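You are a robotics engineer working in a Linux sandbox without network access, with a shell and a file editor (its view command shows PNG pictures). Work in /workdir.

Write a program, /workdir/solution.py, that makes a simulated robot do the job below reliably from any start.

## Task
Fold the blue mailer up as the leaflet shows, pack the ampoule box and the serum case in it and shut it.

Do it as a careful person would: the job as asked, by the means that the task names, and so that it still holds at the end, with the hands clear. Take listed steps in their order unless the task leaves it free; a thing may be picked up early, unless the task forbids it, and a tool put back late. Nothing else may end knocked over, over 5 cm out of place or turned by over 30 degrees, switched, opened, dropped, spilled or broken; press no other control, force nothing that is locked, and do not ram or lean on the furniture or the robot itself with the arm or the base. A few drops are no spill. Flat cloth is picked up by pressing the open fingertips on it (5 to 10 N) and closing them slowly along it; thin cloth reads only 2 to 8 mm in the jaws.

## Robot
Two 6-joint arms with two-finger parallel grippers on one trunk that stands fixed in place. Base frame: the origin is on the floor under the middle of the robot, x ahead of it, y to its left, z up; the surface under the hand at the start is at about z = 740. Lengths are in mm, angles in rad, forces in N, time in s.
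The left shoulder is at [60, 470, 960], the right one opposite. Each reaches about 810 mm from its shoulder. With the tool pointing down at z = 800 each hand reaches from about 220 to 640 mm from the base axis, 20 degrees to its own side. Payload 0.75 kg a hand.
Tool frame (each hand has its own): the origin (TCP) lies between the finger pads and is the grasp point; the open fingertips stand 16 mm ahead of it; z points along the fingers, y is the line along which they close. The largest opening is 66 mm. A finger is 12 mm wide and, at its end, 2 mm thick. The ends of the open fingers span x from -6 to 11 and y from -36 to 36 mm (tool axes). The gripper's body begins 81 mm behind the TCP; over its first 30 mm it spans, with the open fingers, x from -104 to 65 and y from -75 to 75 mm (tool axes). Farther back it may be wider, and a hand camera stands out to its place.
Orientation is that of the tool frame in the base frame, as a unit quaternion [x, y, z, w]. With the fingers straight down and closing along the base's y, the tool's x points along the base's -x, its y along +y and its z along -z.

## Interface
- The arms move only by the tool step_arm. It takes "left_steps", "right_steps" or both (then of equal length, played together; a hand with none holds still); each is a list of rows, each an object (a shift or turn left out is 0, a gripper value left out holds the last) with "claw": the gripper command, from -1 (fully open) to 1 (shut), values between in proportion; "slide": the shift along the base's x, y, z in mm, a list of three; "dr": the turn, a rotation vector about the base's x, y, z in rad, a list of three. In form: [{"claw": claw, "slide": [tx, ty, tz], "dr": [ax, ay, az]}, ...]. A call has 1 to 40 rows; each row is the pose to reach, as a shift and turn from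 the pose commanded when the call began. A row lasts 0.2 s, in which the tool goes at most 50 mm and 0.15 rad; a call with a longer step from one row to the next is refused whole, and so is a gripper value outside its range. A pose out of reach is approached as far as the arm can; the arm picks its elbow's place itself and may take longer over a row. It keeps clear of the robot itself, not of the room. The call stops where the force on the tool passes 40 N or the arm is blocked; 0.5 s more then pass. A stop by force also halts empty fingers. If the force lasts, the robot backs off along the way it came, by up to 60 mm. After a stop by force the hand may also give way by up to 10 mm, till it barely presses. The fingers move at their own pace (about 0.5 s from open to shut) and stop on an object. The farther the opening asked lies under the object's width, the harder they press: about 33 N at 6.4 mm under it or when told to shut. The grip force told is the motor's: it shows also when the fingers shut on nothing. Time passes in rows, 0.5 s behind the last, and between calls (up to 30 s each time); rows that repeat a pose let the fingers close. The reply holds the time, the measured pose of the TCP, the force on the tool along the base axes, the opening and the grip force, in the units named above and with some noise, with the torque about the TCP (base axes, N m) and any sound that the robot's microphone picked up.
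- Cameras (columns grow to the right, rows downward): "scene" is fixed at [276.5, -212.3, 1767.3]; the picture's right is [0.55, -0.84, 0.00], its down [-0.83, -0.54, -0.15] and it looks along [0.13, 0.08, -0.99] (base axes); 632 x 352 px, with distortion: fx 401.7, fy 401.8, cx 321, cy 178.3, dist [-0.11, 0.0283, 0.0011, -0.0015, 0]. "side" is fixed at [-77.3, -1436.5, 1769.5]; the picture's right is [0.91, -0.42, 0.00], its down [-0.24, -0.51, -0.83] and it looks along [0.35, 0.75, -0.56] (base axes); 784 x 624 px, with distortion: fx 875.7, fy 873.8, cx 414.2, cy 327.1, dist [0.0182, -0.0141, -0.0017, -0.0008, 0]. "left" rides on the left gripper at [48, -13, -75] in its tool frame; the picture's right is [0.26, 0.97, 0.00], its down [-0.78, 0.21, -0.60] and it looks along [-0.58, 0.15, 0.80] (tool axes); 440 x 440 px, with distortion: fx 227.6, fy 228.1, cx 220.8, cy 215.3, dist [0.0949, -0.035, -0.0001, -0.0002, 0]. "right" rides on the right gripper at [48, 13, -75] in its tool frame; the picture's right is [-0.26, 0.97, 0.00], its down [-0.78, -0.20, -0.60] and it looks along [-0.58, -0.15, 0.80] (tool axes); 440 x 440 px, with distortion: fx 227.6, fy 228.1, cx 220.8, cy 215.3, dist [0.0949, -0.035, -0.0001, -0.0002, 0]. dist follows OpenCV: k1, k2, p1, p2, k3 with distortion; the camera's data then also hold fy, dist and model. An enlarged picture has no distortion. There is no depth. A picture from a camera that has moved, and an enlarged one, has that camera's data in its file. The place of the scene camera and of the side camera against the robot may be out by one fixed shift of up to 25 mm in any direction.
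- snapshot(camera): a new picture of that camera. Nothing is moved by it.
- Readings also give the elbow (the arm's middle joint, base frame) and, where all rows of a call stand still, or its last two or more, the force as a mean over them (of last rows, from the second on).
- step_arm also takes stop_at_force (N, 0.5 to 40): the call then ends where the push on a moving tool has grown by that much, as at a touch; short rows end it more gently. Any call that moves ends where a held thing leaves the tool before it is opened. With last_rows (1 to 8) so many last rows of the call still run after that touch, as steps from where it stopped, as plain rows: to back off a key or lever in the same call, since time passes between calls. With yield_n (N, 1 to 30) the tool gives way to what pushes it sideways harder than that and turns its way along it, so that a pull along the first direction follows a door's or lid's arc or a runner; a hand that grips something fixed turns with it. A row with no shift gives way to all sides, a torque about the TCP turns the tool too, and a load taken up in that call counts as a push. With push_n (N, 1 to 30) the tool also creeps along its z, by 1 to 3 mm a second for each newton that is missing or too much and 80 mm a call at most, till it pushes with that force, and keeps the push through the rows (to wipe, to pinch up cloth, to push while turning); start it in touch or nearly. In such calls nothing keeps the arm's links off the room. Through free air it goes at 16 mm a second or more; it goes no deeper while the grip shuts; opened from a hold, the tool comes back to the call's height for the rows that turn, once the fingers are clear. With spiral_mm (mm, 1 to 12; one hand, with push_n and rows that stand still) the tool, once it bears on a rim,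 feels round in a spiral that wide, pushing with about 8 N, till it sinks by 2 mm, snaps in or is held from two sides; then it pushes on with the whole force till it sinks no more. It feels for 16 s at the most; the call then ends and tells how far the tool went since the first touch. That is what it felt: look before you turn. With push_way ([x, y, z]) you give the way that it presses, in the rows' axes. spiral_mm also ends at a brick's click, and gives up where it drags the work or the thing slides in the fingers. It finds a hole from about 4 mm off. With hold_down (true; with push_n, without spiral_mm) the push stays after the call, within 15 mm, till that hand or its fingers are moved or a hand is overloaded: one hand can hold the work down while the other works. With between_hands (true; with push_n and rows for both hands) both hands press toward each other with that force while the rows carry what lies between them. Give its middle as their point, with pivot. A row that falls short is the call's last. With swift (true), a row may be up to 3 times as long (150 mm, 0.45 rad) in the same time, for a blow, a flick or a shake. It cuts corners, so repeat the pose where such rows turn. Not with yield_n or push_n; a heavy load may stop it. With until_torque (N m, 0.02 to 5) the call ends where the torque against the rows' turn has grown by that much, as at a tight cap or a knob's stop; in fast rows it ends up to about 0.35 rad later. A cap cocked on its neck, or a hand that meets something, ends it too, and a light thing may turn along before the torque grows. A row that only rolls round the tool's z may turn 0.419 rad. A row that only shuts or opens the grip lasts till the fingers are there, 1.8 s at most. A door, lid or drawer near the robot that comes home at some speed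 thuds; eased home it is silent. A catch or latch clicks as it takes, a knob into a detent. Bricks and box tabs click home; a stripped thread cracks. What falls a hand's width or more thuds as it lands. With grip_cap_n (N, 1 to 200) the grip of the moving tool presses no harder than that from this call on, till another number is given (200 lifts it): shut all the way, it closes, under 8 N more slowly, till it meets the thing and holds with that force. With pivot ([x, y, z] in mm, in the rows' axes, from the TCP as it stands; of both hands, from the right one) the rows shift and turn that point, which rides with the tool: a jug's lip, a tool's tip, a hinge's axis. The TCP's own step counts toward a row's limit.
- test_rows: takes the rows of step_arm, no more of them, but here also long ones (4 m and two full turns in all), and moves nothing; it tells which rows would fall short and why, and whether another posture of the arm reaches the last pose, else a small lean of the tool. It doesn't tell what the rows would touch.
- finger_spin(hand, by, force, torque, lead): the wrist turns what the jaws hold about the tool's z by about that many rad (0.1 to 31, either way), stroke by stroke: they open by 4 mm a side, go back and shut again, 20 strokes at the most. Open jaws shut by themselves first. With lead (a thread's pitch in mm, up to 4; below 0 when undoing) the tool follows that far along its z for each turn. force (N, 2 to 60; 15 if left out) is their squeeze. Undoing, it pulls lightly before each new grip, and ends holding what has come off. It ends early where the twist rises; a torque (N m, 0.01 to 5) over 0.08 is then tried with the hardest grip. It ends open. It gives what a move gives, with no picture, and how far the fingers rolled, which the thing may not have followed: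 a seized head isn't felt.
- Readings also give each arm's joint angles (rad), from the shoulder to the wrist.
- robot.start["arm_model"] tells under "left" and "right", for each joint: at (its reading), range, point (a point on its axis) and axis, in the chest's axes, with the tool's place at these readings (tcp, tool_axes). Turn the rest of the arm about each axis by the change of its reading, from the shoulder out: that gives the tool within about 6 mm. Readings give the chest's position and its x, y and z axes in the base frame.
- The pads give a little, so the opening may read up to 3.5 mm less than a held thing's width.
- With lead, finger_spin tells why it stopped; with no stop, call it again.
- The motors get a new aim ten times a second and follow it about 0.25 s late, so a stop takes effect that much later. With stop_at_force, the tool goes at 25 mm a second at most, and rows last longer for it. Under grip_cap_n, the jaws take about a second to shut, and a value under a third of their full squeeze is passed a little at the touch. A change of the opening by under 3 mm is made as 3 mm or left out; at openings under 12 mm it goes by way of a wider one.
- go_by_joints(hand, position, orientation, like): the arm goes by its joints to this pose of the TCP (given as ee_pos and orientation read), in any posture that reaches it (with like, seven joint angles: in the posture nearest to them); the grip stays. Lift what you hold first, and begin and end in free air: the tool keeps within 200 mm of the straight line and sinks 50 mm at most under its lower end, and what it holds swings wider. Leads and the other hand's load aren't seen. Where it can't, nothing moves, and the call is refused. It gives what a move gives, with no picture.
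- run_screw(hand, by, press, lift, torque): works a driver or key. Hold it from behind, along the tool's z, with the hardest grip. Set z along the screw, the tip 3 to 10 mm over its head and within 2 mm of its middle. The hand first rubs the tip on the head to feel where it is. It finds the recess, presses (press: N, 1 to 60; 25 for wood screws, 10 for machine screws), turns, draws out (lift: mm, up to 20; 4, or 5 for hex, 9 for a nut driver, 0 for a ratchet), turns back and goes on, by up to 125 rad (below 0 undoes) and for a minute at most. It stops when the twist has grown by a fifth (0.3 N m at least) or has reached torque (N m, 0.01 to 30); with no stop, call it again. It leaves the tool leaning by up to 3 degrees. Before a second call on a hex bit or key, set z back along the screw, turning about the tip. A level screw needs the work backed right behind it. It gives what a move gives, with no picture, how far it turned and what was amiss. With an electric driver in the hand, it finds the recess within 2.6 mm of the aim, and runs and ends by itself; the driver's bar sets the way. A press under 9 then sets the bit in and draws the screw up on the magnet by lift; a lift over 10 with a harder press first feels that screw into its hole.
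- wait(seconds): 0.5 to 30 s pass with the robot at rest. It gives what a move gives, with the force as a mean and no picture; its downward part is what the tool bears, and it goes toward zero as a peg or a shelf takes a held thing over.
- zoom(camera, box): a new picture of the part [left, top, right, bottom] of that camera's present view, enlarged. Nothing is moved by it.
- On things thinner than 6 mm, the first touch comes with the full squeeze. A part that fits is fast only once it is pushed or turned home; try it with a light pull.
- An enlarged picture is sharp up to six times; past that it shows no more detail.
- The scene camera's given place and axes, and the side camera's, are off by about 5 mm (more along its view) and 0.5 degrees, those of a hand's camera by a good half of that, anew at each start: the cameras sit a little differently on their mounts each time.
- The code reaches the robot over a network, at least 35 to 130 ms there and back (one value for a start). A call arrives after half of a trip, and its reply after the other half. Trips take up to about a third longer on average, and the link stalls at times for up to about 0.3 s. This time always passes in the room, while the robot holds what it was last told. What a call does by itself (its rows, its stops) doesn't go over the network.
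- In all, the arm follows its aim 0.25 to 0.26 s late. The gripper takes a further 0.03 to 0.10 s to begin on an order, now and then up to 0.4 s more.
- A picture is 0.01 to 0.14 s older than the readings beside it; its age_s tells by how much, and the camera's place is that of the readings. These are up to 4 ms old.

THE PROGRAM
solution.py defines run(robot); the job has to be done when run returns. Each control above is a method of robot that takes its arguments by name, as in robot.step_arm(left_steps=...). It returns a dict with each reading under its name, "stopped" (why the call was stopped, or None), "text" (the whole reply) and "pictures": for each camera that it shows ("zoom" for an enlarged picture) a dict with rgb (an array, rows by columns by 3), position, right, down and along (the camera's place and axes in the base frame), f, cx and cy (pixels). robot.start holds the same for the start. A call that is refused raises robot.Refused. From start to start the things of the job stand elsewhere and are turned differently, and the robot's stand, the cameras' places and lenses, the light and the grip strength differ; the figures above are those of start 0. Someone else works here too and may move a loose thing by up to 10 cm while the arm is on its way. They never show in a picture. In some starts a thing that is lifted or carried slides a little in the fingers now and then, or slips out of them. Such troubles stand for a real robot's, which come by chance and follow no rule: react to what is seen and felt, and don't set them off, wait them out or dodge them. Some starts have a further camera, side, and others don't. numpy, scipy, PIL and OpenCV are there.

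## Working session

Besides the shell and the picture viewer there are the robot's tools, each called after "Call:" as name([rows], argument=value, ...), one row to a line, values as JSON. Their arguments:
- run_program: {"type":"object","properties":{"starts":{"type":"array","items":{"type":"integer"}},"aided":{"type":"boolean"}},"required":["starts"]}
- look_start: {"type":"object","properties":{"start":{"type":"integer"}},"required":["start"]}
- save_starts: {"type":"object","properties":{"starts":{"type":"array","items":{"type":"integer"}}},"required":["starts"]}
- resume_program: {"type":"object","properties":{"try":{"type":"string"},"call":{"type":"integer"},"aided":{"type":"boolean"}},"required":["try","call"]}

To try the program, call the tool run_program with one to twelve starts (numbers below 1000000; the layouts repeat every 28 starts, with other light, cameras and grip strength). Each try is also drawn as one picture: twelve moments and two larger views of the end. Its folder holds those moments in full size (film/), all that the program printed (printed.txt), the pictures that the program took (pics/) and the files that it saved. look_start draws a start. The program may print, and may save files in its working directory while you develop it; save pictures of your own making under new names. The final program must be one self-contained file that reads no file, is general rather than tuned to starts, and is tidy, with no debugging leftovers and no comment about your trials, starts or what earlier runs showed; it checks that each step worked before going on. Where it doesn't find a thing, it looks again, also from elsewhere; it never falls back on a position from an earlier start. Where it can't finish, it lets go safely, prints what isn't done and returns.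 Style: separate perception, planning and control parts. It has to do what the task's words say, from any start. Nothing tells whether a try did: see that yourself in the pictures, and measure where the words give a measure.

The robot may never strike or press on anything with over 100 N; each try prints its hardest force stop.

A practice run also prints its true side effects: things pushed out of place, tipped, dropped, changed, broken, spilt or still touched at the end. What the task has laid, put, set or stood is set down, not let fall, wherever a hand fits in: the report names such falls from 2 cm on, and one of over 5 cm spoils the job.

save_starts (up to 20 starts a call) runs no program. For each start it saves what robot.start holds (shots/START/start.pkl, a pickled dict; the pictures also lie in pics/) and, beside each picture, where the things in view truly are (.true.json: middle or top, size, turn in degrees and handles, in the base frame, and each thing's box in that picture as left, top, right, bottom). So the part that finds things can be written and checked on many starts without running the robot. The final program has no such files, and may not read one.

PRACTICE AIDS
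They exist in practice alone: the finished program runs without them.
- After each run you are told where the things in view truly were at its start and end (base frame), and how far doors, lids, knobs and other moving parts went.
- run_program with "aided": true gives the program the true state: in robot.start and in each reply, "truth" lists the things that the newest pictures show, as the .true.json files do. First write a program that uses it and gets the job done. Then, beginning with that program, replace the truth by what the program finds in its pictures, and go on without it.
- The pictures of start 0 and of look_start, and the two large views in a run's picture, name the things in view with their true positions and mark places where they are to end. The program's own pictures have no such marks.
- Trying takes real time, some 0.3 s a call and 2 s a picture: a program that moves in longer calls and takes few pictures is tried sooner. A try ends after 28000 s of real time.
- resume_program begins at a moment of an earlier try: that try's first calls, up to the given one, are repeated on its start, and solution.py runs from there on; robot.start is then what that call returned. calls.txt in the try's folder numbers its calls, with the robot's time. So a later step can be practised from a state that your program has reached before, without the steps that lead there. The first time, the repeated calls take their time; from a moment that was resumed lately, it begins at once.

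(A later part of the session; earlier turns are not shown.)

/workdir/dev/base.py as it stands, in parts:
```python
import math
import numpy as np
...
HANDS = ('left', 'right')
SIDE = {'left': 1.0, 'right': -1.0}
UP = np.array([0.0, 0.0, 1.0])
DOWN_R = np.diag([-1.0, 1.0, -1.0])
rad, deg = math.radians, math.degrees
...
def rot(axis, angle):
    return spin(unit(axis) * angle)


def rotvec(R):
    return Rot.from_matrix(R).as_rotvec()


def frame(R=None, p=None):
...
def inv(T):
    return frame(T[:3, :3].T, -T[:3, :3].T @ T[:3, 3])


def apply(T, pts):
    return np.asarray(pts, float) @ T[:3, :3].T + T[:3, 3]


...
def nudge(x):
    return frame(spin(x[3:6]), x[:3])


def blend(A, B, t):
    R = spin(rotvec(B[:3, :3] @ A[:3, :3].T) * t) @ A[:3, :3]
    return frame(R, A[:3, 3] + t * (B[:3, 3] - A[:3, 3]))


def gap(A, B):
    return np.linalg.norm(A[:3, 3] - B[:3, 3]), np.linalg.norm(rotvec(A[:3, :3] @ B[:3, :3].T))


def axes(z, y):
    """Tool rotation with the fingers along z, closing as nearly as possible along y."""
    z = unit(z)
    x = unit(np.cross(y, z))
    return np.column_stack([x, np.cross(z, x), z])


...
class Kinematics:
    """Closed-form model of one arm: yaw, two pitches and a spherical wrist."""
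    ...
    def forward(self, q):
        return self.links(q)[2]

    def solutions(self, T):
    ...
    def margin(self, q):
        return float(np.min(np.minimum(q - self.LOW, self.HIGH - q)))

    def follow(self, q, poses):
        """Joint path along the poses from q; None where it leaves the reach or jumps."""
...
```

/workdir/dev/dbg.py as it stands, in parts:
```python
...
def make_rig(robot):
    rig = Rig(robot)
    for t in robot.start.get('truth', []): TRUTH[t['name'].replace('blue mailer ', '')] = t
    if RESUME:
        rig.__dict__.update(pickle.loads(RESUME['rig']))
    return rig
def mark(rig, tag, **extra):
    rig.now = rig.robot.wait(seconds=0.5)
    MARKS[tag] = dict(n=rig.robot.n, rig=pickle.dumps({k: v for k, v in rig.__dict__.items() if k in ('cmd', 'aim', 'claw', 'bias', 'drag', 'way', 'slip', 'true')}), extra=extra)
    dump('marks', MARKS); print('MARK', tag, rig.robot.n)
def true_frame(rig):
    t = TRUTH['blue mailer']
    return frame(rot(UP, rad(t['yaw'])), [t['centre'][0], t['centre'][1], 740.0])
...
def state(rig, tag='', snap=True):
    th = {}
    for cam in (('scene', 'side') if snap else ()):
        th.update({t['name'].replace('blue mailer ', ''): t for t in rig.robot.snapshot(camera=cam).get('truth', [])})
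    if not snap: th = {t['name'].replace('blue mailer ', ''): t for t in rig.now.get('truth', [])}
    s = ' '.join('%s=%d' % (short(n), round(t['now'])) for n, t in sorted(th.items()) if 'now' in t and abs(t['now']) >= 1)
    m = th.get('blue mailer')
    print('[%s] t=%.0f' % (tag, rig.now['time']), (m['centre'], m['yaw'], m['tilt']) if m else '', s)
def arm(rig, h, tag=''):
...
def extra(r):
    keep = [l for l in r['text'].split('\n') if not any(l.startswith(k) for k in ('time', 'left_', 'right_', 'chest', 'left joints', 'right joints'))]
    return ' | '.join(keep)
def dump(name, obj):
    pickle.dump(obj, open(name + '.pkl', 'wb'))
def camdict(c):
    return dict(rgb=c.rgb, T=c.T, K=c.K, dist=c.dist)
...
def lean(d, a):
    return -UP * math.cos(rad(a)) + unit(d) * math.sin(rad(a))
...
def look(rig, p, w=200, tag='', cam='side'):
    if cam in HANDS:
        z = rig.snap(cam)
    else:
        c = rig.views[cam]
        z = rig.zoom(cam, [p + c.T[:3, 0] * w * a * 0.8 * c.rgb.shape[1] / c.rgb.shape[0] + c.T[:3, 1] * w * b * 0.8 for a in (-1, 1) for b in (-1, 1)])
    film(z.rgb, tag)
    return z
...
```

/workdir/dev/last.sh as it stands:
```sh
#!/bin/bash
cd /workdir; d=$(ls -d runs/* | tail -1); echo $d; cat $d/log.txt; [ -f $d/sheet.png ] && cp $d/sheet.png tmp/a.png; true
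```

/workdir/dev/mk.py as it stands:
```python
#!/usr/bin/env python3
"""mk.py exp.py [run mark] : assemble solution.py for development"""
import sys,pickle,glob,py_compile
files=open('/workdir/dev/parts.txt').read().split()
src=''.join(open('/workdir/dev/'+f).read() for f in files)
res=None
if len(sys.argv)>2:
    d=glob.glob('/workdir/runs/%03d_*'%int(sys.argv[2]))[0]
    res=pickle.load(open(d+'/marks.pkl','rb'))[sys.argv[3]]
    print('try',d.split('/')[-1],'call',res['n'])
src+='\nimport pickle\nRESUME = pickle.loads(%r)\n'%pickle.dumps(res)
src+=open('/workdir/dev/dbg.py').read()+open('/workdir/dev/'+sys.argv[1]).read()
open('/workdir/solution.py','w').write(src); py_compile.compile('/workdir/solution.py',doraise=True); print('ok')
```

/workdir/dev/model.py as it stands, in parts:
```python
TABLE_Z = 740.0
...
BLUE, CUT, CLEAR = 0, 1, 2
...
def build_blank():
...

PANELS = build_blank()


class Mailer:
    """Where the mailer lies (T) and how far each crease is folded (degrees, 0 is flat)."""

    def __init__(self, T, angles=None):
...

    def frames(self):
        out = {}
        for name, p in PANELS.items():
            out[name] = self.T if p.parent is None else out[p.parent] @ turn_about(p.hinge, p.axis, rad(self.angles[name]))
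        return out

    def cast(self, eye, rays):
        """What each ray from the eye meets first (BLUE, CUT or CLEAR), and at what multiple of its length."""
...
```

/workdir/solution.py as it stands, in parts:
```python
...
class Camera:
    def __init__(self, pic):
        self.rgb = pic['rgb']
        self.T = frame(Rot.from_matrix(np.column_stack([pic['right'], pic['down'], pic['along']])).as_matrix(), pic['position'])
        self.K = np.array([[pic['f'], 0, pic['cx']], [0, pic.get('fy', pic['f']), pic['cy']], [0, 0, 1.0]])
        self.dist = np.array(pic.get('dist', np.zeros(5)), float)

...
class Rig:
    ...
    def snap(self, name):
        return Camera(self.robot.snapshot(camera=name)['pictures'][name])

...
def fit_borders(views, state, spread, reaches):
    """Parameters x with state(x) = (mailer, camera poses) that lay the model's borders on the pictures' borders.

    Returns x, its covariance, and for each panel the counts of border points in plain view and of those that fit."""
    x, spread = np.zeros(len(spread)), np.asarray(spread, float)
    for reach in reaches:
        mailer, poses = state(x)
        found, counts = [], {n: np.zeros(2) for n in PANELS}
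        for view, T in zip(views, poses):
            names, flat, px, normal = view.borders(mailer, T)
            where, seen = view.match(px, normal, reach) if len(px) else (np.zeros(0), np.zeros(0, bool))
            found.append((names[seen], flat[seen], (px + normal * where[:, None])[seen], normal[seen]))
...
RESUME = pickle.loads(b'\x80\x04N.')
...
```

```bash
cd /workdir/dev; cat > see.py <<'E'


class Camera:
    def __init__(self, pic):
        self.rgb = pic['rgb']
        self.T = frame(Rot.from_matrix(np.column_stack([pic['right'], pic['down'], pic['along']])).as_matrix(), pic['position'])
        self.K = np.array([[pic['f'], 0, pic['cx']], [0, pic.get('fy', pic['f']), pic['cy']], [0, 0, 1.0]])
        self.dist = np.array(pic.get('dist', np.zeros(5)), float)

    def project(self, pts, T=None):
        return self.pixels(apply(inv(self.T if T is None else T), np.atleast_2d(pts)))

    def pixels(self, c):
        z = np.maximum(c[:, 2], 1e-3)
        x, y = c[:, 0] / z, c[:, 1] / z
        k1, k2, p1, p2, k3 = self.dist
        r2 = np.minimum(x * x + y * y, 2.2)
        g = 1 + r2 * (k1 + r2 * (k2 + r2 * k3))
        u = x * g + 2 * p1 * x * y + p2 * (r2 + 2 * x * x)
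        v = y * g + p1 * (r2 + 2 * y * y) + 2 * p2 * x * y
        return np.column_stack([self.K[0, 0] * u + self.K[0, 2], self.K[1, 1] * v + self.K[1, 2]])

    def on_plane(self, px, z, T=None):
        T = self.T if T is None else T
        n = cv2.undistortPoints(np.asarray(px, float).reshape(-1, 1, 2), self.K, self.dist).reshape(-1, 2)
        d = np.column_stack([n, np.ones(len(n))]) @ T[:3, :3].T
        return T[:3, 3] + d * ((z - T[2, 3]) / np.minimum(d[:, 2], -1e-3))[:, None]


def sample(image, px):
    px = np.asarray(px, np.float32)
    return cv2.remap(image, px[..., 0], px[..., 1], cv2.INTER_LINEAR, borderMode=cv2.BORDER_CONSTANT, borderValue=np.nan)


def blueness(rgb):
    return np.log((rgb[..., 2] + 8) / (rgb[..., 0] + 8))


def table_colour(cam):
    """The bare table's colour in a picture that shows the flat blank on it."""
    px = np.mgrid[2:cam.rgb.shape[1]:3, 2:cam.rgb.shape[0]:3].reshape(2, -1).T
    at, rgb = cam.on_plane(px, TABLE_Z), cam.rgb[px[:, 1], px[:, 0]].astype(float)
    rgb = rgb[(np.abs(at[:, 0] - 420) < 200) & (np.abs(at[:, 1] + 100) < 420)]
    rgb = rgb[rgb.max(1) > 0.5 * np.percentile(rgb.max(1), 90)]
    return np.median(rgb[blueness(rgb) < np.percentile(blueness(rgb), 97) - 0.3], axis=0)


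class View:
    """A picture, balanced so that the table is grey, and prepared for finding the borders of blue faces."""

    def __init__(self, name, cam, grey, joints=None):
        self.name, self.cam, self.joints = name, cam, joints
        self.rgb = cv2.GaussianBlur(cam.rgb.astype(np.float32), (0, 0), 0.7) * (160 / grey).astype(np.float32)
        self.blue = blueness(self.rgb)
        dark = ((self.rgb.max(2) < 85) & (self.blue < 0.27)).astype(np.uint8)
        self.robot = cv2.dilate(cv2.morphologyEx(dark, cv2.MORPH_OPEN, np.ones((7, 7))), np.ones((5, 5))).astype(np.float32)

    def borders(self, mailer, T, only=None):
        """Visible border points of the model seen from T: panel numbers, flat points, pixels, normals out of the blue."""
        cam, pick = self.cam, slice(None) if only is None else np.isin(EDGE_PANEL, [NAMES.index(n) for n in only])
        frames = inv(T) @ np.array(list(mailer.frames().values()))
        panel, flat = EDGE_PANEL[pick], EDGE_POINT[pick]
        at = np.einsum('nij,nj->ni', frames[panel, :3, :3], flat) + frames[panel, :3, 3]
        along = np.einsum('nij,nj->ni', frames[panel, :3, :3], EDGE_TANGENT[pick])
        px = cam.pixels(at)
        size = np.array(cam.rgb.shape[1::-1])
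        keep = (at[:, 2] > 20) & (np.hypot(at[:, 0], at[:, 1]) < 1.4 * at[:, 2]) & (px > 3).all(1) & (px < size - 4).all(1)
        panel, flat, at, along, px = panel[keep], flat[keep], at[keep], along[keep], px[keep]
        across = np.cross(at, along)
        across /= np.linalg.norm(across, axis=1, keepdims=True)
        normal = cam.pixels(at + along * 0.2) - px
        normal = normal[:, ::-1] * [1, -1] / (np.linalg.norm(normal, axis=1, keepdims=True) + 1e-9)
        normal *= np.sign(((cam.pixels(at + across * 0.2) - px) * normal).sum(1))[:, None]
        pixel = np.maximum(at[:, 2] / cam.K[0, 0], 0.3)[:, None]
        kind, depth = mailer.cast(T[:3, 3], np.vstack([at + across * pixel * k for k in (-2.0, -0.7, 0.7, 2.0)]) @ T[:3, :3].T)
        blue, depth = kind.reshape(4, -1) == BLUE, depth.reshape(4, -1)
        near = np.minimum(depth[1], depth[2]) > 1 - 6 / np.linalg.norm(at, axis=1)
        keep = (blue[0] == blue[1]) & (blue[2] == blue[3]) & (blue[1] != blue[2]) & near
        normal *= np.where(blue[1], 1, -1)[:, None]
        return panel[keep], flat[keep], px[keep], normal[keep]

    def match(self, px, normal, reach):
        """How far along each normal the blue ends, whether such an end is seen, and whether the point is in plain view."""
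        if not len(px):
            return np.zeros(0), np.zeros(0, bool), np.zeros(0, bool)
        s = np.arange(-reach - 3, reach + 3.1, 0.5)
        at = px[:, None] + normal[:, None] * s[None, :, None]
        blue, robot = sample(self.blue, at), sample(self.robot, at)
        fall = np.nan_to_num(blue[:, :-6] - blue[:, 6:])
        fall[(blue[:, :-6] < 0.3) | (blue[:, 6:] > 0.38) | ~(robot[:, 6:] < 0.5)] = 0
        i = np.clip(np.argmax(fall * (1 - 0.4 * (s[3:-3] / (reach + 1)) ** 2), axis=1), 3, fall.shape[1] - 4)
        rows = np.arange(len(px))[:, None]
        window = i[:, None] + 3 + np.arange(-5, 6)
        step = np.maximum(np.nan_to_num(blue[rows, window[:, :-1]] - blue[rows, window[:, 1:]]), 0) ** 2
        where = (step * (s[window[:, :-1]] + 0.25)).sum(1) / (step.sum(1) + 1e-9)
        return where, fall[rows[:, 0], i] > 0.18, robot[:, len(s) // 2] < 0.5


def fit_borders(views, state, spread, reaches):
    """Parameters x with state(x) = (mailer, camera poses) that lay the model's borders on the pictures' borders.

    Returns x, its covariance, and for each view and panel the counts of border points in plain view and of those that fit."""
    def relative(x):
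        mailer, poses = state(x)
        return np.array([inv(T) for T in poses])[:, None] @ np.array(list(mailer.frames().values()))

    x, spread = np.zeros(len(spread)), np.asarray(spread, float)
    for reach in reaches:
        (mailer, poses), frames = state(x), relative(x)
        slopes = np.array([(relative(x + d * 1e-3) - frames) / 1e-3 for d in np.diag(spread)])
        counts, r, J = np.zeros((len(views), len(NAMES), 2)), [], []
        for k, (view, T) in enumerate(zip(views, poses)):
            panel, flat, px, normal = view.borders(mailer, T)
            where, seen, plain = view.match(px, normal, reach)
            np.add.at(counts[k], panel, np.column_stack([plain, seen & (np.abs(where) < 1.8)]))
            panel, flat = panel[seen], np.column_stack([flat[seen], np.ones(seen.sum())])
            at = np.einsum('nij,nj->ni', frames[k, panel, :3], flat)
            lever = np.column_stack([((view.cam.pixels(at + d * 0.01) - px[seen]) * normal[seen]).sum(1) / 0.01 for d in np.eye(3)])
            r.append(-where[seen])
            J.append(np.einsum('ni,pnij,nj->np', lever, slopes[:, k, panel, :3], flat))
        r, J, z, dz = np.concatenate(r), np.vstack(J), x / spread, np.zeros(len(x))
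        for soft in np.geomspace(reach / 2, max(0.7, reach / 8), 5):
            w = 0.5 / (1 + ((r + J @ dz) / soft) ** 2) ** 2 / max(1.0, soft) ** 2
            H = J.T @ (J * w[:, None]) + np.eye(len(x))
            dz = -np.linalg.solve(H, J.T @ (w * r) + z)
        x = (z + dz) * spread
    return x, np.linalg.inv(H) * np.outer(spread, spread), counts


class Sight:
    """What is known from the pictures: the mailer, and the errors of the arms' joints and of the cameras' mounts."""
    OFFSET = [0.02, 0.01, 0.01, 0.05, 0.05, 0.05]
    MOUNT = {'left': [2, 2, 4, 0.005, 0.005, 0.005], 'right': [2, 2, 4, 0.005, 0.005, 0.005], 'scene': [15, 15, 18, 0.01, 0.01, 0.01]}
    JITTER = np.array([0.5, 0.5, 0.5, 0.002, 0.002, 0.002])

    def __init__(self):
        self.mailer = None
        self.offset = {h: np.zeros(6) for h in HANDS}
        self.mount = {name: np.zeros(6) for name in self.MOUNT}

    def eye(self, view, offset=None, mount=None):
        """Where the camera truly stood."""
        T = view.cam.T @ nudge((mount or self.mount)[view.name])
        if view.name not in HANDS:
            return T
        arm = ARMS[view.name]
        return arm.forward(view.joints + (offset or self.offset)[view.name]) @ inv(arm.forward(view.joints)) @ T

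    def calibrate(self, views, reaches):
        def split(x):
            offset = {h: self.offset[h] + x[3 + 6 * i:9 + 6 * i] for i, h in enumerate(HANDS)}
            mount = {n: self.mount[n] + x[15 + 6 * i:21 + 6 * i] for i, n in enumerate(self.MOUNT)}
            return self.mailer.moved(x), offset, mount

        def state(x):
            mailer, offset, mount = split(x)
            return mailer, [self.eye(v, offset, mount) for v in views]

        spread = np.concatenate([[15, 15, 0.03], self.OFFSET, self.OFFSET, *self.MOUNT.values()])
        x, _, counts = fit_borders(views, state, spread, reaches)
        self.mailer, self.offset, self.mount = split(x)
        return counts.sum(1)

    def refine(self, views, mailer, slack, loose, reaches):
        """Fits the mailer's place (slack in mm) and its creases (loose: how many degrees each may be off)."""
        eyes, n = [self.eye(v) for v in views], 3 + len(loose)

        def state(x):
            folded = mailer.moved(x).folded({name: mailer.angles[name] + d for name, d in zip(loose, x[3:])})
            return folded, [T @ nudge(x[n + 6 * k:]) for k, T in enumerate(eyes)]

        spread = np.concatenate([[slack, slack, slack / 120], list(loose.values()), np.tile(self.JITTER, len(views))])
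        x, cov, counts = fit_borders(views, state, spread, reaches)
        return state(x)[0], dict(zip(['x', 'y', 'yaw', *loose], np.sqrt(np.diag(cov)))), dict(zip(NAMES, counts.sum(0)))

    def score(self, views, mailer, only=None, reach=3):
        """Border points that are seen where the model has them, less those that are missed."""
        total = 0.0
        for view in views:
            _, _, px, normal = view.borders(mailer, self.eye(view), only)
            where, seen, plain = view.match(px, normal, reach)
            total += (seen * (1.6 - (where / (reach + 1)) ** 2) - 0.6 * (plain | seen)).sum()
        return total
E
python3 - <<'E'
s=open('/workdir/dev/model.py').read()
s=s.replace("PANELS = build_blank()\n","""PANELS = build_blank()
NAMES = list(PANELS)
EDGE_PANEL = np.concatenate([[i] * len(p.points) for i, p in enumerate(PANELS.values())])
EDGE_POINT = np.vstack([p.points for p in PANELS.values()])
EDGE_TANGENT = np.vstack([p.tangents for p in PANELS.values()])
""")
s=s.replace("    def frames(self):","""    def moved(self, x):
        return Mailer(self.T @ nudge([x[0], x[1], 0, 0, 0, x[2]]), self.angles)

    def frames(self):""")
s=s.replace("59.3","59.0").replace("120.2","120.0").replace("154.6","154.4").replace("161.4","161.1").replace("81.8","81.6").replace("234.8","234.9")
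open('/workdir/dev/model.py','w').write(s)
s=open('/workdir/dev/base.py').read()
s+="\n\nARMS = {h: Kinematics(h) for h in HANDS}\n"
open('/workdir/dev/base.py','w').write(s)
E
cat > rig.py <<'E'


class Unreachable(Exception):
    pass


def line(A, B, step=30.0, turn=0.12):
    d, a = gap(A, B)
    n = max(1, math.ceil(d / step), math.ceil(a / turn))
    return [blend(A, B, (i + 1) / n) for i in range(n)]


def polyline(A, poses, step=30.0, turn=0.12):
    out = []
    for B in poses:
        out += line(A, B, step, turn)
        A = B
    return out


class Rig:
    """Both arms, moved in true coordinates.  aim: joint readings wanted; cmd: pose commanded, which leads the aim by sag and friction."""
    FRICTION = np.array([2.5, 18.0, 9.0, 4.0, 4.0, 4.0]) / 1000
    SAG = np.array([0.0, -22.0, -3.0, 0.0, 0.0, 0.0]) / 1000

    def __init__(self, robot):
        self.robot = robot
        self.now = robot.start
        self.sight = Sight()
        self.cmd = {h: self.read_pose(h) for h in HANDS}
        self.aim = {h: self.read_joints(h) for h in HANDS}
        self.bias = {h: self.SAG.copy() for h in HANDS}
        self.way = {h: np.zeros(6) for h in HANDS}
        self.grey = {}

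    def read_pose(self, h):
        return frame(Rot.from_quat(self.now[h + '_orientation']).as_matrix(), self.now[h + '_ee_pos'])

    def read_joints(self, h):
        return np.delete(np.array(self.now[h + '_joint angles']), 2)

    def joints(self, h):
        return self.aim[h] + self.sight.offset[h]

    def pose(self, h):
        return ARMS[h].forward(self.read_joints(h) + self.sight.offset[h])

    def target(self, h):
        return ARMS[h].forward(self.joints(h))

    def force(self, h):
        return np.array(self.now.get(h + '_mean force', self.now[h + '_wrist_force']))

    def joint_rows(self, h, path, claw=None):
        """Rows (readings aimed at, friction state, pose to command, claw) that take the arm along a path of true joint angles."""
        out, last, way = [], self.aim[h], self.way[h]
        for i, q in enumerate(path - self.sight.offset[h]):
            way = np.clip(way + (q - last) / 0.002, -1, 1)
            out.append((q, way, ARMS[h].forward(q + self.bias[h] + way * self.FRICTION), claw[i] if isinstance(claw, list) else claw))
            last = q
        return out

    def rows(self, h, poses, claw=None):
        path = ARMS[h].follow(self.joints(h), poses)
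        if path is None or min(ARMS[h].margin(q) for q in path) < 0.01:
            raise Unreachable('%s hand' % h)
        return self.joint_rows(h, path, claw)

    def play(self, plans, **opts):
        n = max(len(p) for p in plans.values())
        plans = {h: p + [p[-1]] * (n - len(p)) for h, p in plans.items()}
        last, fine = dict(self.cmd), {h: [] for h in plans}
        for i in range(n):
            parts = max(len(line(last[h], p[i][2], 49.0, 0.148)) for h, p in plans.items())
            for h, p in plans.items():
                fine[h] += [(p[i][0], p[i][1], blend(last[h], p[i][2], (k + 1) / parts), p[i][3]) for k in range(parts)]
                last[h] = p[i][2]
        for i in range(0, len(next(iter(fine.values()))), 40):
            args = {}
            for h, p in fine.items():
                args[h + '_steps'] = [dict(slide=(T[:3, 3] - self.cmd[h][:3, 3]).tolist(), dr=rotvec(T[:3, :3] @ self.cmd[h][:3, :3].T).tolist(), **({} if claw is None else {'claw': float(claw)})) for _, _, T, claw in p[i:i + 40]]
            self.now = self.robot.step_arm(**args, **opts)
            for h, p in fine.items():
                self.aim[h], self.way[h], self.cmd[h], _ = p[i:i + 40][-1]
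            if self.now['stopped']:
                for h in fine:
                    self.aim[h], self.cmd[h] = self.read_joints(h), self.read_pose(h)
                return self.now['stopped']

    def plan(self, h, poses, step=30.0, turn=0.12, claw=None):
        return self.rows(h, polyline(self.target(h), poses if isinstance(poses, list) else [poses], step, turn), claw)

    def move(self, h, poses, step=30.0, turn=0.12, claw=None, hold=0, **opts):
        p = self.plan(h, poses, step, turn, claw)
        return self.play({h: p + [p[-1]] * hold}, **opts)

    def learn(self, h, gain=0.7):
        """After a move through free air: take what is left of the joint error into the bias."""
        self.bias[h] = np.clip(self.bias[h] + gain * (self.aim[h] - self.read_joints(h)), -0.06, 0.06)

    def jump(self, h, q):
        """Goes by the joints to the true joint angles q."""
        q = q - self.sight.offset[h]
        T = ARMS[h].forward(q)
        self.now = self.robot.go_by_joints(hand=h, position=T[:3, 3].tolist(), orientation=Rot.from_matrix(T[:3, :3]).as_quat().tolist(),
                                           like=np.insert(q, 2, 0.0).tolist())
        self.cmd[h], self.aim[h] = T, self.read_joints(h)

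    def view(self, name, around=None):
        """A new picture; for the scene camera, enlarged around the given points."""
        if around is None:
            cam = Camera(self.robot.snapshot(camera=name)['pictures'][name])
        else:
            cam = self.zoom(name, around)
        if name not in self.grey:
            self.grey[name] = table_colour(cam)
        return View(name, cam, self.grey[name], self.read_joints(name) if name in HANDS else None)

    def zoom(self, name, pts):
        cam = self.fixed[name]
        px = cam.project(pts)
        H, W = cam.rgb.shape[:2]
        lo, hi = px.min(0), px.max(0)
        box = [int(max(0, lo[0])), int(max(0, lo[1])), int(min(W, hi[0] + 1)), int(min(H, hi[1] + 1))]
        return Camera(self.robot.zoom(camera=name, box=box)['pictures']['zoom'])
E
echo "base.py model.py see.py rig.py" > parts.txt
cat > off.py <<'E'
import sys,pickle,glob,os,time
for f in open('/workdir/dev/parts.txt').read().split(): exec(open('/workdir/dev/'+f).read())
np.set_printoptions(precision=1, suppress=True, linewidth=200)
def mkcam(d):
    c=Camera.__new__(Camera); c.rgb,c.T,c.K,c.dist=d['rgb'],d['T'].copy(),d['K'],d['dist']; return c
def load(p): return pickle.load(open(p,'rb'))
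def rectify(c,M,x0,x1,y0,y1,s,z=3,T=None):
    X,Y=np.meshgrid(np.arange(x0,x1,1/s),np.arange(y1,y0,-1/s))
    px=c.project(apply(M,np.column_stack([X.ravel(),Y.ravel(),np.full(X.size,z)])),T).astype(np.float32)
    return cv2.remap(c.rgb,px[:,0].reshape(X.shape),px[:,1].reshape(X.shape),cv2.INTER_CUBIC)
def save(n,im): cv2.imwrite('/workdir/tmp/'+n+'.png',np.ascontiguousarray(im[:,:,::-1]))
def overlay(view,mailer,T,scale=1):
    im=cv2.resize(view.cam.rgb,None,fx=scale,fy=scale,interpolation=cv2.INTER_CUBIC)
    names,flat,px,nrm=view.borders(mailer,T)
    w,ok,plain=view.match(px,nrm,3)
    for p,o,d,pl in zip(px,ok,w,plain):
        if pl or o: cv2.circle(im,tuple(np.round((p+.5)*scale-.5).astype(int)),1,(255,255,0) if o and abs(d)<1.8 else (255,0,0),-1)
    return im
def grid(ims,n):
    H=max(i.shape[0] for i in ims); W=max(i.shape[1] for i in ims)
    ims=[np.pad(i,((0,H-i.shape[0]),(0,W-i.shape[1]),(0,0))) for i in ims]
    ims=ims+[0*ims[0]]*(-len(ims)%n); return np.vstack([np.hstack(ims[i:i+n]) for i in range(0,len(ims),n)])
E
cd ..; cat > dev/t4.py <<'E'
exec(open('/workdir/dev/off.py').read())
rng=np.random.default_rng(0)
for s in (0,3,9):
    d=load(f'runs/015_start{s}/log.pkl'); P=[p for p in d['pics'] if not p.get('fingers')]
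    grey={h:np.median([table_colour(mkcam(p['cam'])) for p in P if p['h']==h],0) for h in HANDS}
    c=mkcam(d['scene']); sv=View('scene',c,table_colour(c))
    V=[View(p['h'],mkcam(p['cam']),grey[p['h']],p['q']) for p in P]
    def cal(V):
        S=Sight(); S.mailer=Mailer(d['M']); cnt=S.calibrate([sv]+V,[36,28,20,14,10,6,4,3,3]); return S,cnt
    t=time.time(); S0,cnt=cal(V); print(s,grey,'t',time.time()-t,cnt.sum(0),cnt[0],(cnt[:,1]/cnt[:,0]).min().round(2))
    print('  ',S0.mailer.T[:2,3]-d['M'][:2,3],{h:S0.offset[h]*1000 for h in HANDS},{h:S0.mount[h]*[1,1,1,1e3,1e3,1e3] for h in S0.mount})
    def tips(S): return np.array([apply(inv(S.mailer.T)@ARMS[v.name].forward(v.joints+S.offset[v.name]),[0,0,16]) for v in V])
    for n in (4,6,8):
        for rep in range(2):
            sub=[v for h in HANDS for v in rng.choice([v for v in V if v.name==h],n,replace=False)]
            S,cnt=cal(sub); e=tips(S)-tips(S0); print('   n',n,'rms',np.sqrt((e**2).mean(0)),'max',np.abs(e).max(0))
    if s==3: save('a',grid([overlay(v,S0.mailer,S0.eye(v)) for v in [sv]+V[::9]],3))
E
python3 dev/t4.py
```

```text
0 {'left': array([158.5, 174.5, 184.5]), 'right': array([167., 181., 188.])} t 11.056429386138916 [14231. 12671.] [957. 946.] 0.74
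   [-4.9 -0.4] {'left': array([  5.6,  -2.8,   4.4, -14.2,  17.8, -45.1]), 'right': array([ 5.2, -4.6,  5.4, -5.3, 16.3, 61.6])} {'left': array([ 1. , -1.8, -5.4,  6.3,  0.5,  0.7]), 'right': array([ 0.2,  1.3, -2.6, -1.8,  3.9,  4.7]), 'scene': array([ 4.4,  6.3,  3.1, -3.7, -2.6,  0.7])}
   n 4 rms [0.4 0.5 1.3] max [0.7 0.9 1.8]
   n 4 rms [0.5 0.2 0.2] max [1.1 0.5 0.4]
   n 6 rms [0.3 0.5 1.5] max [0.5 0.9 2.6]
   n 6 rms [0.5 0.3 0.6] max [0.8 0.7 1.1]
   n 8 rms [0.1 0.1 0.3] max [0.2 0.3 0.5]
   n 8 rms [0.4 0.2 0.6] max [0.8 0.8 1.1]
3 {'left': array([171., 157., 144.]), 'right': array([188. , 191. , 187.5])} t 11.88855504989624 [15380. 13962.] [930. 921.] 0.62
   [ 1.4 -3.1] {'left': array([ -0.3,  -1.5,   3.8,  13.2, -23.5, -66.3]), 'right': array([ 15.8,   1.7,   2.2, -55. , -13.2,   7.5])} {'left': array([-4.8, -0.7, -2.3, -0.6, -1.2,  1.6]), 'right': array([-1.1, -1.3, -0.3, -2. , -1.9, -1.4]), 'scene': array([ 13.7, -10.3,  18.2,   2.1,  -6.3,   8.7])}
   n 4 rms [0.5 0.8 0.9] max [1.  1.3 1.4]
   n 4 rms [0.7 0.7 1. ] max [2.6 2.2 1.6]
   n 6 rms [0.7 0.3 0.7] max [2.7 0.9 1.1]
   n 6 rms [0.6 0.4 0.5] max [1.7 1.3 0.9]
   n 8 rms [0.4 0.2 0.6] max [0.6 0.7 0.9]
   n 8 rms [0.3 0.2 0.7] max [1.1 0.5 1.4]
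9 {'left': array([171.5, 183.5, 185. ]), 'right': array([148. , 160. , 160.5])} t 9.761909484863281 [13276. 11765.] [815. 764.] 0.77
   [-1.4 -1.5] {'left': array([ 13.3,   0.3,   1.1, -23.9, -13.3,  58.8]), 'right': array([ -1.8,   1. ,   0.6, -16.1,  12.8,   1.1])} {'left': array([-1.7, -0. , -3.8, -0.5, -1.1, -1. ]), 'right': array([-1.2,  0.4, -0.7,  0.6,  2. ,  1.4]), 'scene': array([ 3.2, -2.1,  5.7,  0.3,  2.3, 16.3])}
   n 4 rms [0.5 0.4 0.5] max [1.1 1.2 1. ]
   n 4 rms [0.2 0.3 0.6] max [0.5 0.9 1.1]
   n 6 rms [0.2 0.4 0.4] max [0.5 0.6 0.7]
   n 6 rms [0.4 0.5 0.4] max [1.  0.9 0.7]
   n 8 rms [0.2 0.2 0.2] max [0.4 0.6 0.3]
   n 8 rms [0.3 0.3 0.4] max [0.6 0.8 0.6]
```

```bash
cd /workdir/dev; cat > plan.py <<'E'


def shell(near, far, pitch=11.0):
    """Points on the sides and ends of a tapered block between two rectangles (x0, x1, y0, y1, z)."""
    near, far, out = np.array(near, float), np.array(far, float), []
    layers = math.ceil(abs(near[4] - far[4]) / pitch) + 1
    for k, t in enumerate(np.linspace(0, 1, layers)):
        x0, x1, y0, y1, z = near + t * (far - near)
        xs, ys = (np.linspace(a, b, math.ceil(abs(b - a) / pitch) + 1) for a, b in ((x0, x1), (y0, y1)))
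        out += [(x, y, z) for x in xs for y in ys if k in (0, layers - 1) or x in (x0, x1) or y in (y0, y1)]
    return np.array(out)


FINGER = np.vstack([shell((-3, 8, 0, 2, 16), (-31, 31, 7, 37, -52), 7.0), shell((-31, 31, 7, 37, -59), (-25, 25, 7, 37, -80))])
BODY = np.vstack([shell((-25, 25, -75, 75, -81), (-25, 25, -75, 75, -111)), shell((-104, -25, -25, 25, -81), (-104, -25, -25, 25, -135)),
                  shell((25, 65, -30, 30, -70), (25, 65, -30, 30, -111)), shell((-35, 35, -35, 35, -111), (-35, 35, -35, 35, -220), 16.0)])


def hull(opening):
    finger = FINGER + [0, opening / 2, 0]
    return np.vstack([finger, finger * [1, -1, 1], BODY])


def posture(h, T, near):
    """The joint angles for a pose that lie nearest to the given ones, or None."""
    found = [q for q in ARMS[h].solutions(T) if ARMS[h].margin(q) > 0.08]
    return min(found, key=lambda q: np.abs(q - near).sum()) if found else None


def joint_line(a, b, step=0.07):
    n = max(1, math.ceil(np.max(np.abs(b - a) * [1, 1, 1, 0.6, 0.6, 0.55]) / step))
    return a + (b - a) * (np.arange(1, n + 1) / n)[:, None]


def survey_postures(h, mailer, start, count=8):
    """Postures, as unlike each other as may be, in which the hand's camera looks at the flat blank."""
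    arm, found = ARMS[h], []
    for X, Y, heading, tilt, roll in itertools.product((20, 130), (-20, 70), range(0, 360, 60), (10, 40), range(0, 360, 45)):
        R = rot(UP, rad(heading)) @ rot([0, 1, 0], rad(tilt)) @ DOWN_R @ rot(UP, rad(roll))
        along = R @ [-0.58, 0.15 * SIDE[h], 0.8]
        T = frame(R, apply(mailer.T, [-SIDE[h] * X, Y, 0]) + along / along[2] * 190 - R @ [48, -13 * SIDE[h], -75])
        if along[2] < -0.78 and T[2, 3] > TABLE_Z + 90 and 290 < T[0, 3] < 500:
            found += [q for q in arm.solutions(T) if arm.margin(q) > 0.2 and q[4] > 0.45 and abs(q[3]) < 1.3 and abs(q[5]) < 2.4]
    found, chosen = np.array(found), [start]
    for _ in range(count):
        chosen.append(found[np.argmax(np.min([np.linalg.norm((found - q) * [2, 1, 1, 1.5, 1.5, 0.6], axis=1) for q in chosen], axis=0))])
    return sorted(chosen[1:], key=lambda q: q[5] * np.sign(chosen[1][5] - start[5]))
E
sed -i 's/^import math$/import itertools\nimport math/' base.py
echo "base.py model.py see.py plan.py rig.py" > parts.txt
python3 - <<'E'
s=open('/workdir/dev/dbg.py').read()
s=s.replace("""    rig = Rig(robot)
""","""    rig = Rig(robot)
    rig.fixed = {k: Camera(robot.start['pictures'][k] if k in robot.start['pictures'] else robot.snapshot(camera=k)['pictures'][k]) for k in ('scene', 'side')}
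""")
s=s.replace("rig.__dict__.update(pickle.loads(RESUME['rig']))","""d = pickle.loads(RESUME['rig']); rig.sight.offset, rig.sight.mount = d.pop('offset'), d.pop('mount'); rig.sight.mailer = Mailer(*d.pop('mailer'))
        rig.__dict__.update(d)""")
s=s.replace("rig=pickle.dumps({k: v for k, v in rig.__dict__.items() if k in ('cmd', 'aim', 'claw', 'bias', 'drag', 'way', 'slip', 'true')})","rig=pickle.dumps(dict({k: v for k, v in rig.__dict__.items() if k not in ('robot', 'now', 'sight', 'fixed')}, offset=rig.sight.offset, mount=rig.sight.mount, mailer=(rig.sight.mailer.T, rig.sight.mailer.angles)))")
s=s.replace("c = rig.views[cam]","c = rig.fixed[cam]").replace("z = rig.snap(cam)","z = rig.view(cam).cam")
s=s.replace("    print('[%s] t=%.0f'","    rig.th = {n: t['now'] for n, t in th.items() if 'now' in t}\n    print('[%s] t=%.0f'")
open('/workdir/dev/dbg.py','w').write(s)
E
cat > e10.py <<'E'

def main(robot):
    rig = make_rig(robot); S = rig.sight
    state(rig); S.mailer = Mailer(true_frame(rig))
    park = {h: posture(h, frame(DOWN_R, [330, SIDE[h] * 430, 1020]), np.array([0, 0, 1.5, 0, 1.3, 0])) for h in HANDS}
    rig.play({h: rig.joint_rows(h, joint_line(rig.joints(h), park[h])) for h in HANDS})
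    views = [rig.view('scene', apply(S.mailer.T, [[x, y, 0] for x in (-240, 240) for y in (-130, 300)]))]
    for h in HANDS:
        for q in survey_postures(h, S.mailer, park[h]):
            rig.play({h: rig.joint_rows(h, joint_line(rig.joints(h), q))}); print(h, q, (rig.read_joints(h) - rig.aim[h]) * 1000, extra(rig.now)); rig.learn(h, 0.3)
            views.append(rig.view(h))
        rig.play({h: rig.joint_rows(h, joint_line(rig.joints(h), park[h]))})
    print(S.calibrate(views, [36, 28, 20, 14, 10, 6, 4, 3, 3]).T, S.mailer.T[:2, 3], {h: S.offset[h] * 1000 for h in HANDS}, S.mount)
    mark(rig, 'cal')
    h = 'right'; out = []
    for a, claw in ((-25, -1), (65, -1), (155, 1)):
        T = frame(rot(UP, rad(a)) @ axes(lean([0.42, 0.9, 0], -20), [0, 1, 0]) if 0 else rot(UP, rad(a)) @ DOWN_R, [400, -330, 800])
        rig.play({h: rig.joint_rows(h, joint_line(rig.joints(h), posture(h, T, rig.joints(h))), claw)}); rig.now = robot.wait(seconds=0.5)
        z = rig.zoom('side', apply(rig.pose(h), hull(66)) ); out.append(dict(cam=camdict(z), T=rig.pose(h), o=rig.now['right_opening']))
    dump('log', dict(out=out, fixed={k: camdict(c) for k, c in rig.fixed.items()}))
E
python3 mk.py e10.py
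```

```text
ok
```

Call:
run_program(starts=[1], aided=true)

```text
start 1: the program ran to its end; ended at 100 s after 48 calls; force stops 0; side effects: none; picture: runs/016_start1/film.png
truly, at the start (base frame, mm): blue mailer middle [380.0, -159.0, 741.0], turned -94.0 degrees; ampoule box middle [359.0, 198.0, 749.0], turned 43.0 degrees; blue mailer inside top [384.0, -160.0, 743.0], turned -94.0 degrees; serum case middle [412.0, -496.0, 749.0], turned 93.0 degrees; blue mailer left inner wall middle [392.0, 31.0, 741.0], turned to 0.0 degrees (shut 90.0, open 0.0); blue mailer left wall top middle [390.0, -2.0, 741.0], turned to 0.0 degrees (shut 90.0, open 0.0); blue mailer left outer wall middle [388.0, -36.0, 741.0], turned to -0.0 degrees (shut 90.0, open 0.0); blue mailer left front ear middle [299.0, -38.0, 741.0], turned to -0.0 degrees (shut 90.0, open 0.0); blue mailer right inner wall middle [367.0, -350.0, 741.0], turned to 0.0 degrees (shut 90.0, open 0.0); blue mailer right wall top middle [369.0, -317.0, 741.0], turned to 0.0 degrees (shut 90.0, open 0.0); blue mailer left back ear middle [475.0, -49.0, 741.0], turned to 0.0 degrees (shut 90.0, open 0.0); blue mailer right outer wall middle [372.0, -283.0, 741.0], turned to -0.0 degrees (shut 90.0, open 0.0); blue mailer right back ear middle [460.0, -281.0, 741.0], turned to 0.0 degrees (shut 90.0, open 0.0); blue mailer right front ear middle [284.0, -269.0, 741.0], turned to -0.0 degrees (shut 90.0, open 0.0); blue mailer front wall middle [291.0, -154.0, 741.0], turned to 0.0 degrees (shut 90.0, open 0.0); blue mailer back wall middle [469.0, -165.0, 741.0], turned to -0.0 degrees (shut 90.0, open 0.0)
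truly, at the end (base frame, mm): blue mailer middle [380.0, -159.0, 741.0], turned -94.0 degrees; ampoule box middle [359.0, 198.0, 749.0], turned 43.0 degrees; blue mailer inside top [384.0, -160.0, 743.0], turned -94.0 degrees; serum case middle [412.0, -496.0, 749.0], turned 93.0 degrees; blue mailer right inner wall middle [367.0, -350.0, 741.0], turned to 0.0 degrees (shut 90.0, open 0.0); blue mailer right wall top middle [369.0, -317.0, 741.0], turned to 0.0 degrees (shut 90.0, open 0.0); blue mailer right outer wall middle [372.0, -283.0, 741.0], turned to -0.0 degrees (shut 90.0, open 0.0); blue mailer right back ear middle [460.0, -281.0, 741.0], turned to 0.0 degrees (shut 90.0, open 0.0); blue mailer right front ear middle [284.0, -269.0, 741.0], turned to -0.0 degrees (shut 90.0, open 0.0); blue mailer right lid wing middle [551.0, -275.0, 741.0], turned to 0.0 degrees (shut 90.0, open 0.0); blue mailer back wall middle [469.0, -165.0, 741.0], turned to -0.0 degrees (shut 90.0, open 0.0); blue mailer front wall middle [291.0, -154.0, 741.0], turned to 0.0 degrees (shut 90.0, open 0.0); blue mailer lid middle [557.0, -171.0, 741.0], turned to -0.0 degrees (shut 90.0, open 0.0); scrap tray middle [360.0, 410.0, 755.0], turned -90.0 degrees; element middle [310.0, 555.0, 762.0], turned -90.0 degrees; blue mailer tuck flap middle [641.0, -177.0, 741.0], turned to -0.0 degrees (shut 90.0, open 0.0)
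truly, parts that move: blue mailer left inner wall turns from 90 (shut) to 0 (open) degrees: 0 at the start, 0 to 0 on the way, 0 at the end; blue mailer left wall top turns from 90 (shut) to 0 (open) degrees: 0 at the start, 0 to 0 on the way, 0 at the end; blue mailer left outer wall turns from 90 (shut) to 0 (open) degrees: -0 at the start, -0 to -0 on the way, -0 at the end; blue mailer left front ear turns from 90 (shut) to 0 (open) degrees: -0 at the start, -0 to -0 on the way, -0 at the end; blue mailer right inner wall turns from 90 (shut) to 0 (open) degrees: 0 at the start, 0 to 0 on the way, 0 at the end; blue mailer right wall top turns from 90 (shut) to 0 (open) degrees: 0 at the start, 0 to 0 on the way, 0 at the end; blue mailer left back ear turns from 90 (shut) to 0 (open) degrees: 0 at the start, 0 to 0 on the way, 0 at the end; blue mailer right outer wall turns from 90 (shut) to 0 (open) degrees: -0 at the start, -0 to -0 on the way, -0 at the end
```

```bash
cd /workdir; dev/last.sh; cat > /tmp/x.py <<'E'
exec(open('/workdir/dev/off.py').read())
d=load(sorted(glob.glob('runs/*'))[-1]+'/log.pkl'); ims=[]
for p in d['out']:
    c=mkcam(p['cam']); im=np.clip(c.rgb.astype(float)**0.7*5.5,0,255).astype(np.uint8).copy()
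    for q in c.project(apply(p['T'],hull(p['o']))): cv2.circle(im,tuple(q.astype(int)),0,(255,0,0),-1)
    ims.append(im)
save('a',grid(ims,3))
E
python3 /tmp/x.py
```

```text
runs/016_start1
[] t=0 ([380.0, -159.0, 741.0], -94.0, 0) 
left [ 1.2  0.8  0.9 -0.   1.2  1.7] [ 14.4 -27.1  18.4 -25.9  -4.7  17.9] 
left [0.8 0.7 1.4 0.8 1.  0.6] [ -3.4 -22.8  26.   10.5 -17.    3. ] 
left [1.  0.6 1.4 0.2 1.1 0.4] [ -7.9 -11.6   3.4  19.2   6.3 -16.4] 
left [ 1.2  0.5  1.7 -0.9  0.9 -0.5] [ -6.6  -4.5 -33.4  65.6  34.  -76.4] 
left [ 0.9  0.9  0.8 -0.   1.6 -0.9] [ -7.6  19.7 -40.    1.1  43.1  12.8] 
left [ 1.2  1.   0.7 -0.7  1.2 -1. ] [ -0.6   6.7 -23.8  21.7  24.1 -26.1] 
left [ 1.   0.7  1.2 -0.2  1.1 -1.3] [  1.6  13.5 -26.8  -7.8  41.    7.7] 
left [ 1.3  0.9  1.  -0.7  1.1 -2.4] [ 11.7  12.4 -21.4 -16.2  28.4  -0.9] 
right [0.6 0.8 1.  0.2 1.3 2.4] [  6.3  -3.9  -5.9 -17.2  22.4   9.5] 
right [0.3 0.4 1.9 1.1 0.5 2.3] [ -2.4  -9.1  -9.8 -66.6  10.3  61.7] 
right [0.7 0.2 2.1 0.1 0.7 1.9] [  5.8 -12.6   0.4  -1.8   3.9   7.8] 
right [0.4 0.4 2.  0.8 1.  0.1] [ -0.9 -14.1  12.4  22.6 -22.4 -12.4] 
right [ 0.9  0.3  2.  -0.7  1.2 -0. ] [ -9.   -9.8   3.3  33.6 -12.  -40.5] 
right [ 0.8  0.9  1.  -0.2  1.9 -1.1] [ -5.1  11.1  -6.7  21.   10.2 -12.9] 
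right [ 0.4  0.1  2.2 -0.1  0.7 -1.9] [ -3.3   1.2 -19.1  26.4  36.7 -28.2] 
right [ 1.1  0.4  2.  -1.1  0.7 -2. ] [  6.9   4.1 -13.3  38.1  12.1 -45.7] 
[[834. 265. 378. 370. 454. 327. 451. 344. 260. 379. 311. 183. 326. 326. 297. 327. 268.]
 [822. 258. 311. 360. 384. 249. 334. 294. 225. 322. 280. 152. 301. 286. 252. 275. 230.]] [ 379.7 -156.4] {'left': array([-1.4, -5.4,  3.8,  2.9,  8.9, 76. ]), 'right': array([-24.2,  -8.8,  10. ,  64.4, -10.7,  79.9])} {'left': array([ 2.6,  3.8, -6.5, -0. ,  0. , -0. ]), 'right': array([ 3.6, -0. , -5.2, -0. , -0. , -0. ]), 'scene': array([ 5.8, -2.4,  2.5, -0. ,  0. ,  0. ])}
MARK cal 39
```

View /workdir/tmp/a.png

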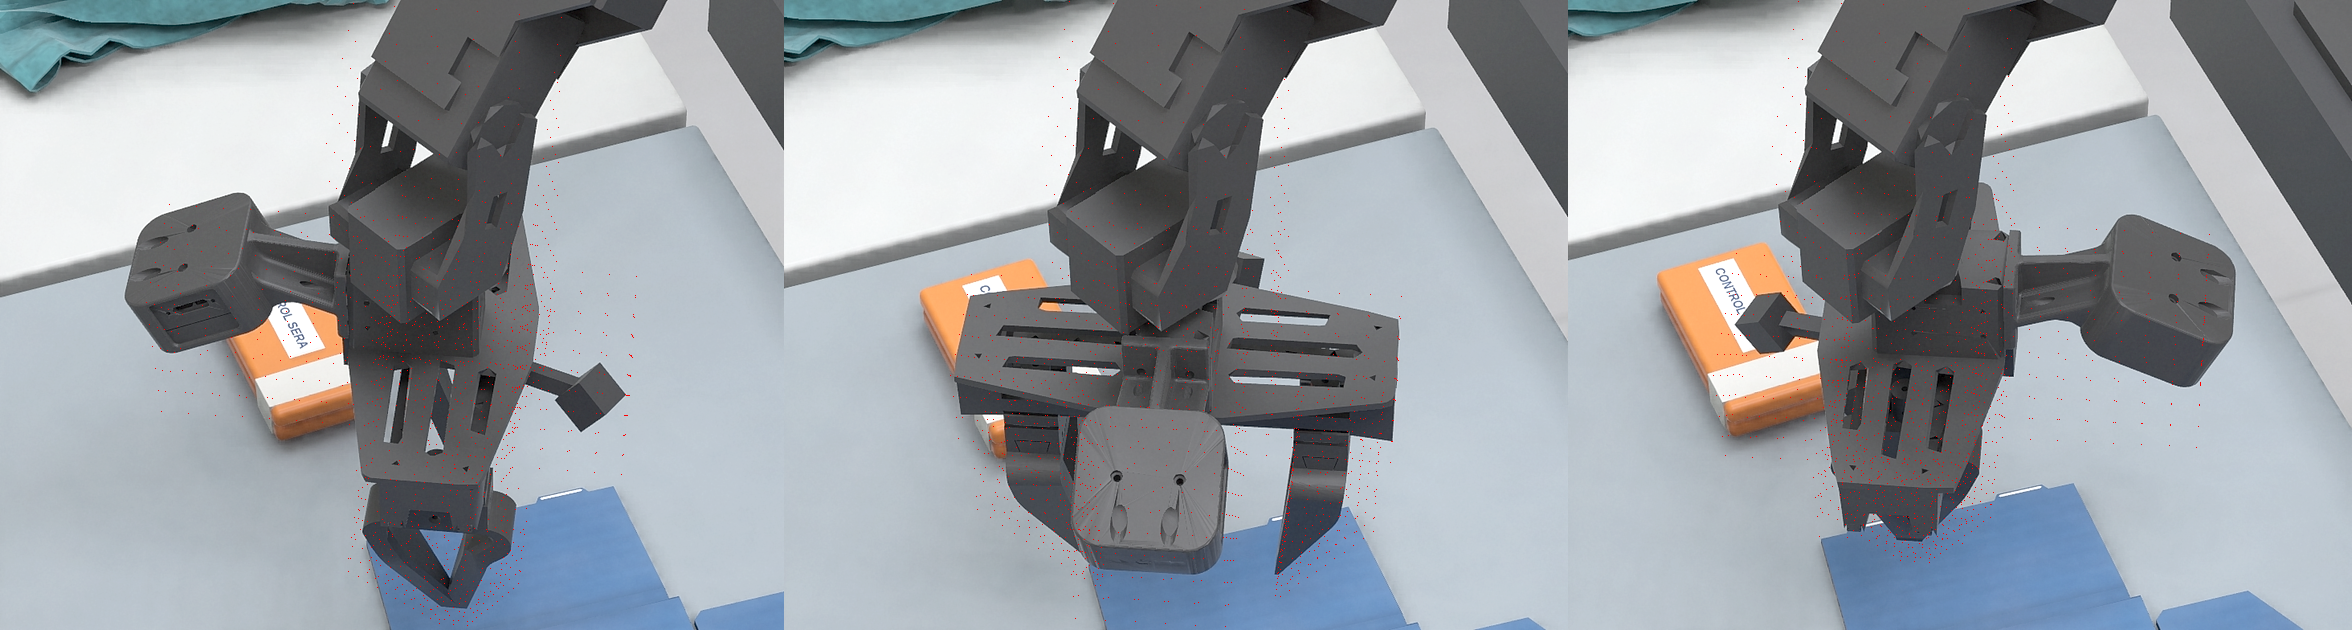

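```bash
cd /workdir; sed -i 's/(-31, 31, 7, 37, -52), 7.0), shell((-31, 31, 7, 37, -59), (-25, 25, 7, 37, -80))/(-23, 25, 5, 26, -32), 7.0), shell((-26, 27, 6, 26, -39), (-31, 31, 7, 26, -52)), shell((-31, 31, 7, 26, -62), (-25, 25, 7, 26, -80))/; s/shell((25, 65, -30, 30, -70), (25, 65, -30, 30, -111))/shell((25, 65, -25, 25, -72), (25, 65, -25, 25, -100))/' dev/plan.py; cat > /tmp/x.py <<'E'
exec(open('/workdir/dev/off.py').read())
ims=[]
for s in range(14):
    st=load(f'shots/{s}/start.pkl'); c=Camera(st['pictures']['scene'])
    M=frame(rot(UP,rad(-90)),[0,0,740]); sc=0.4
    im=rectify(c,M,-550,650,100,900,sc,0).copy()
    for x in (200,400,600,700): cv2.line(im,(0,int((900-x)*sc)),(480,int((900-x)*sc)),(255,0,0),1)
    for y in (400,0,-400): cv2.line(im,(int((550-y)*sc),0),(int((550-y)*sc),320),(255,0,0),1)
    cv2.putText(im,str(s),(5,20),0,.7,(255,255,0),2); ims.append(im)
save('a',grid(ims,4))
E
python3 /tmp/x.py
```

```text
(no output)
```

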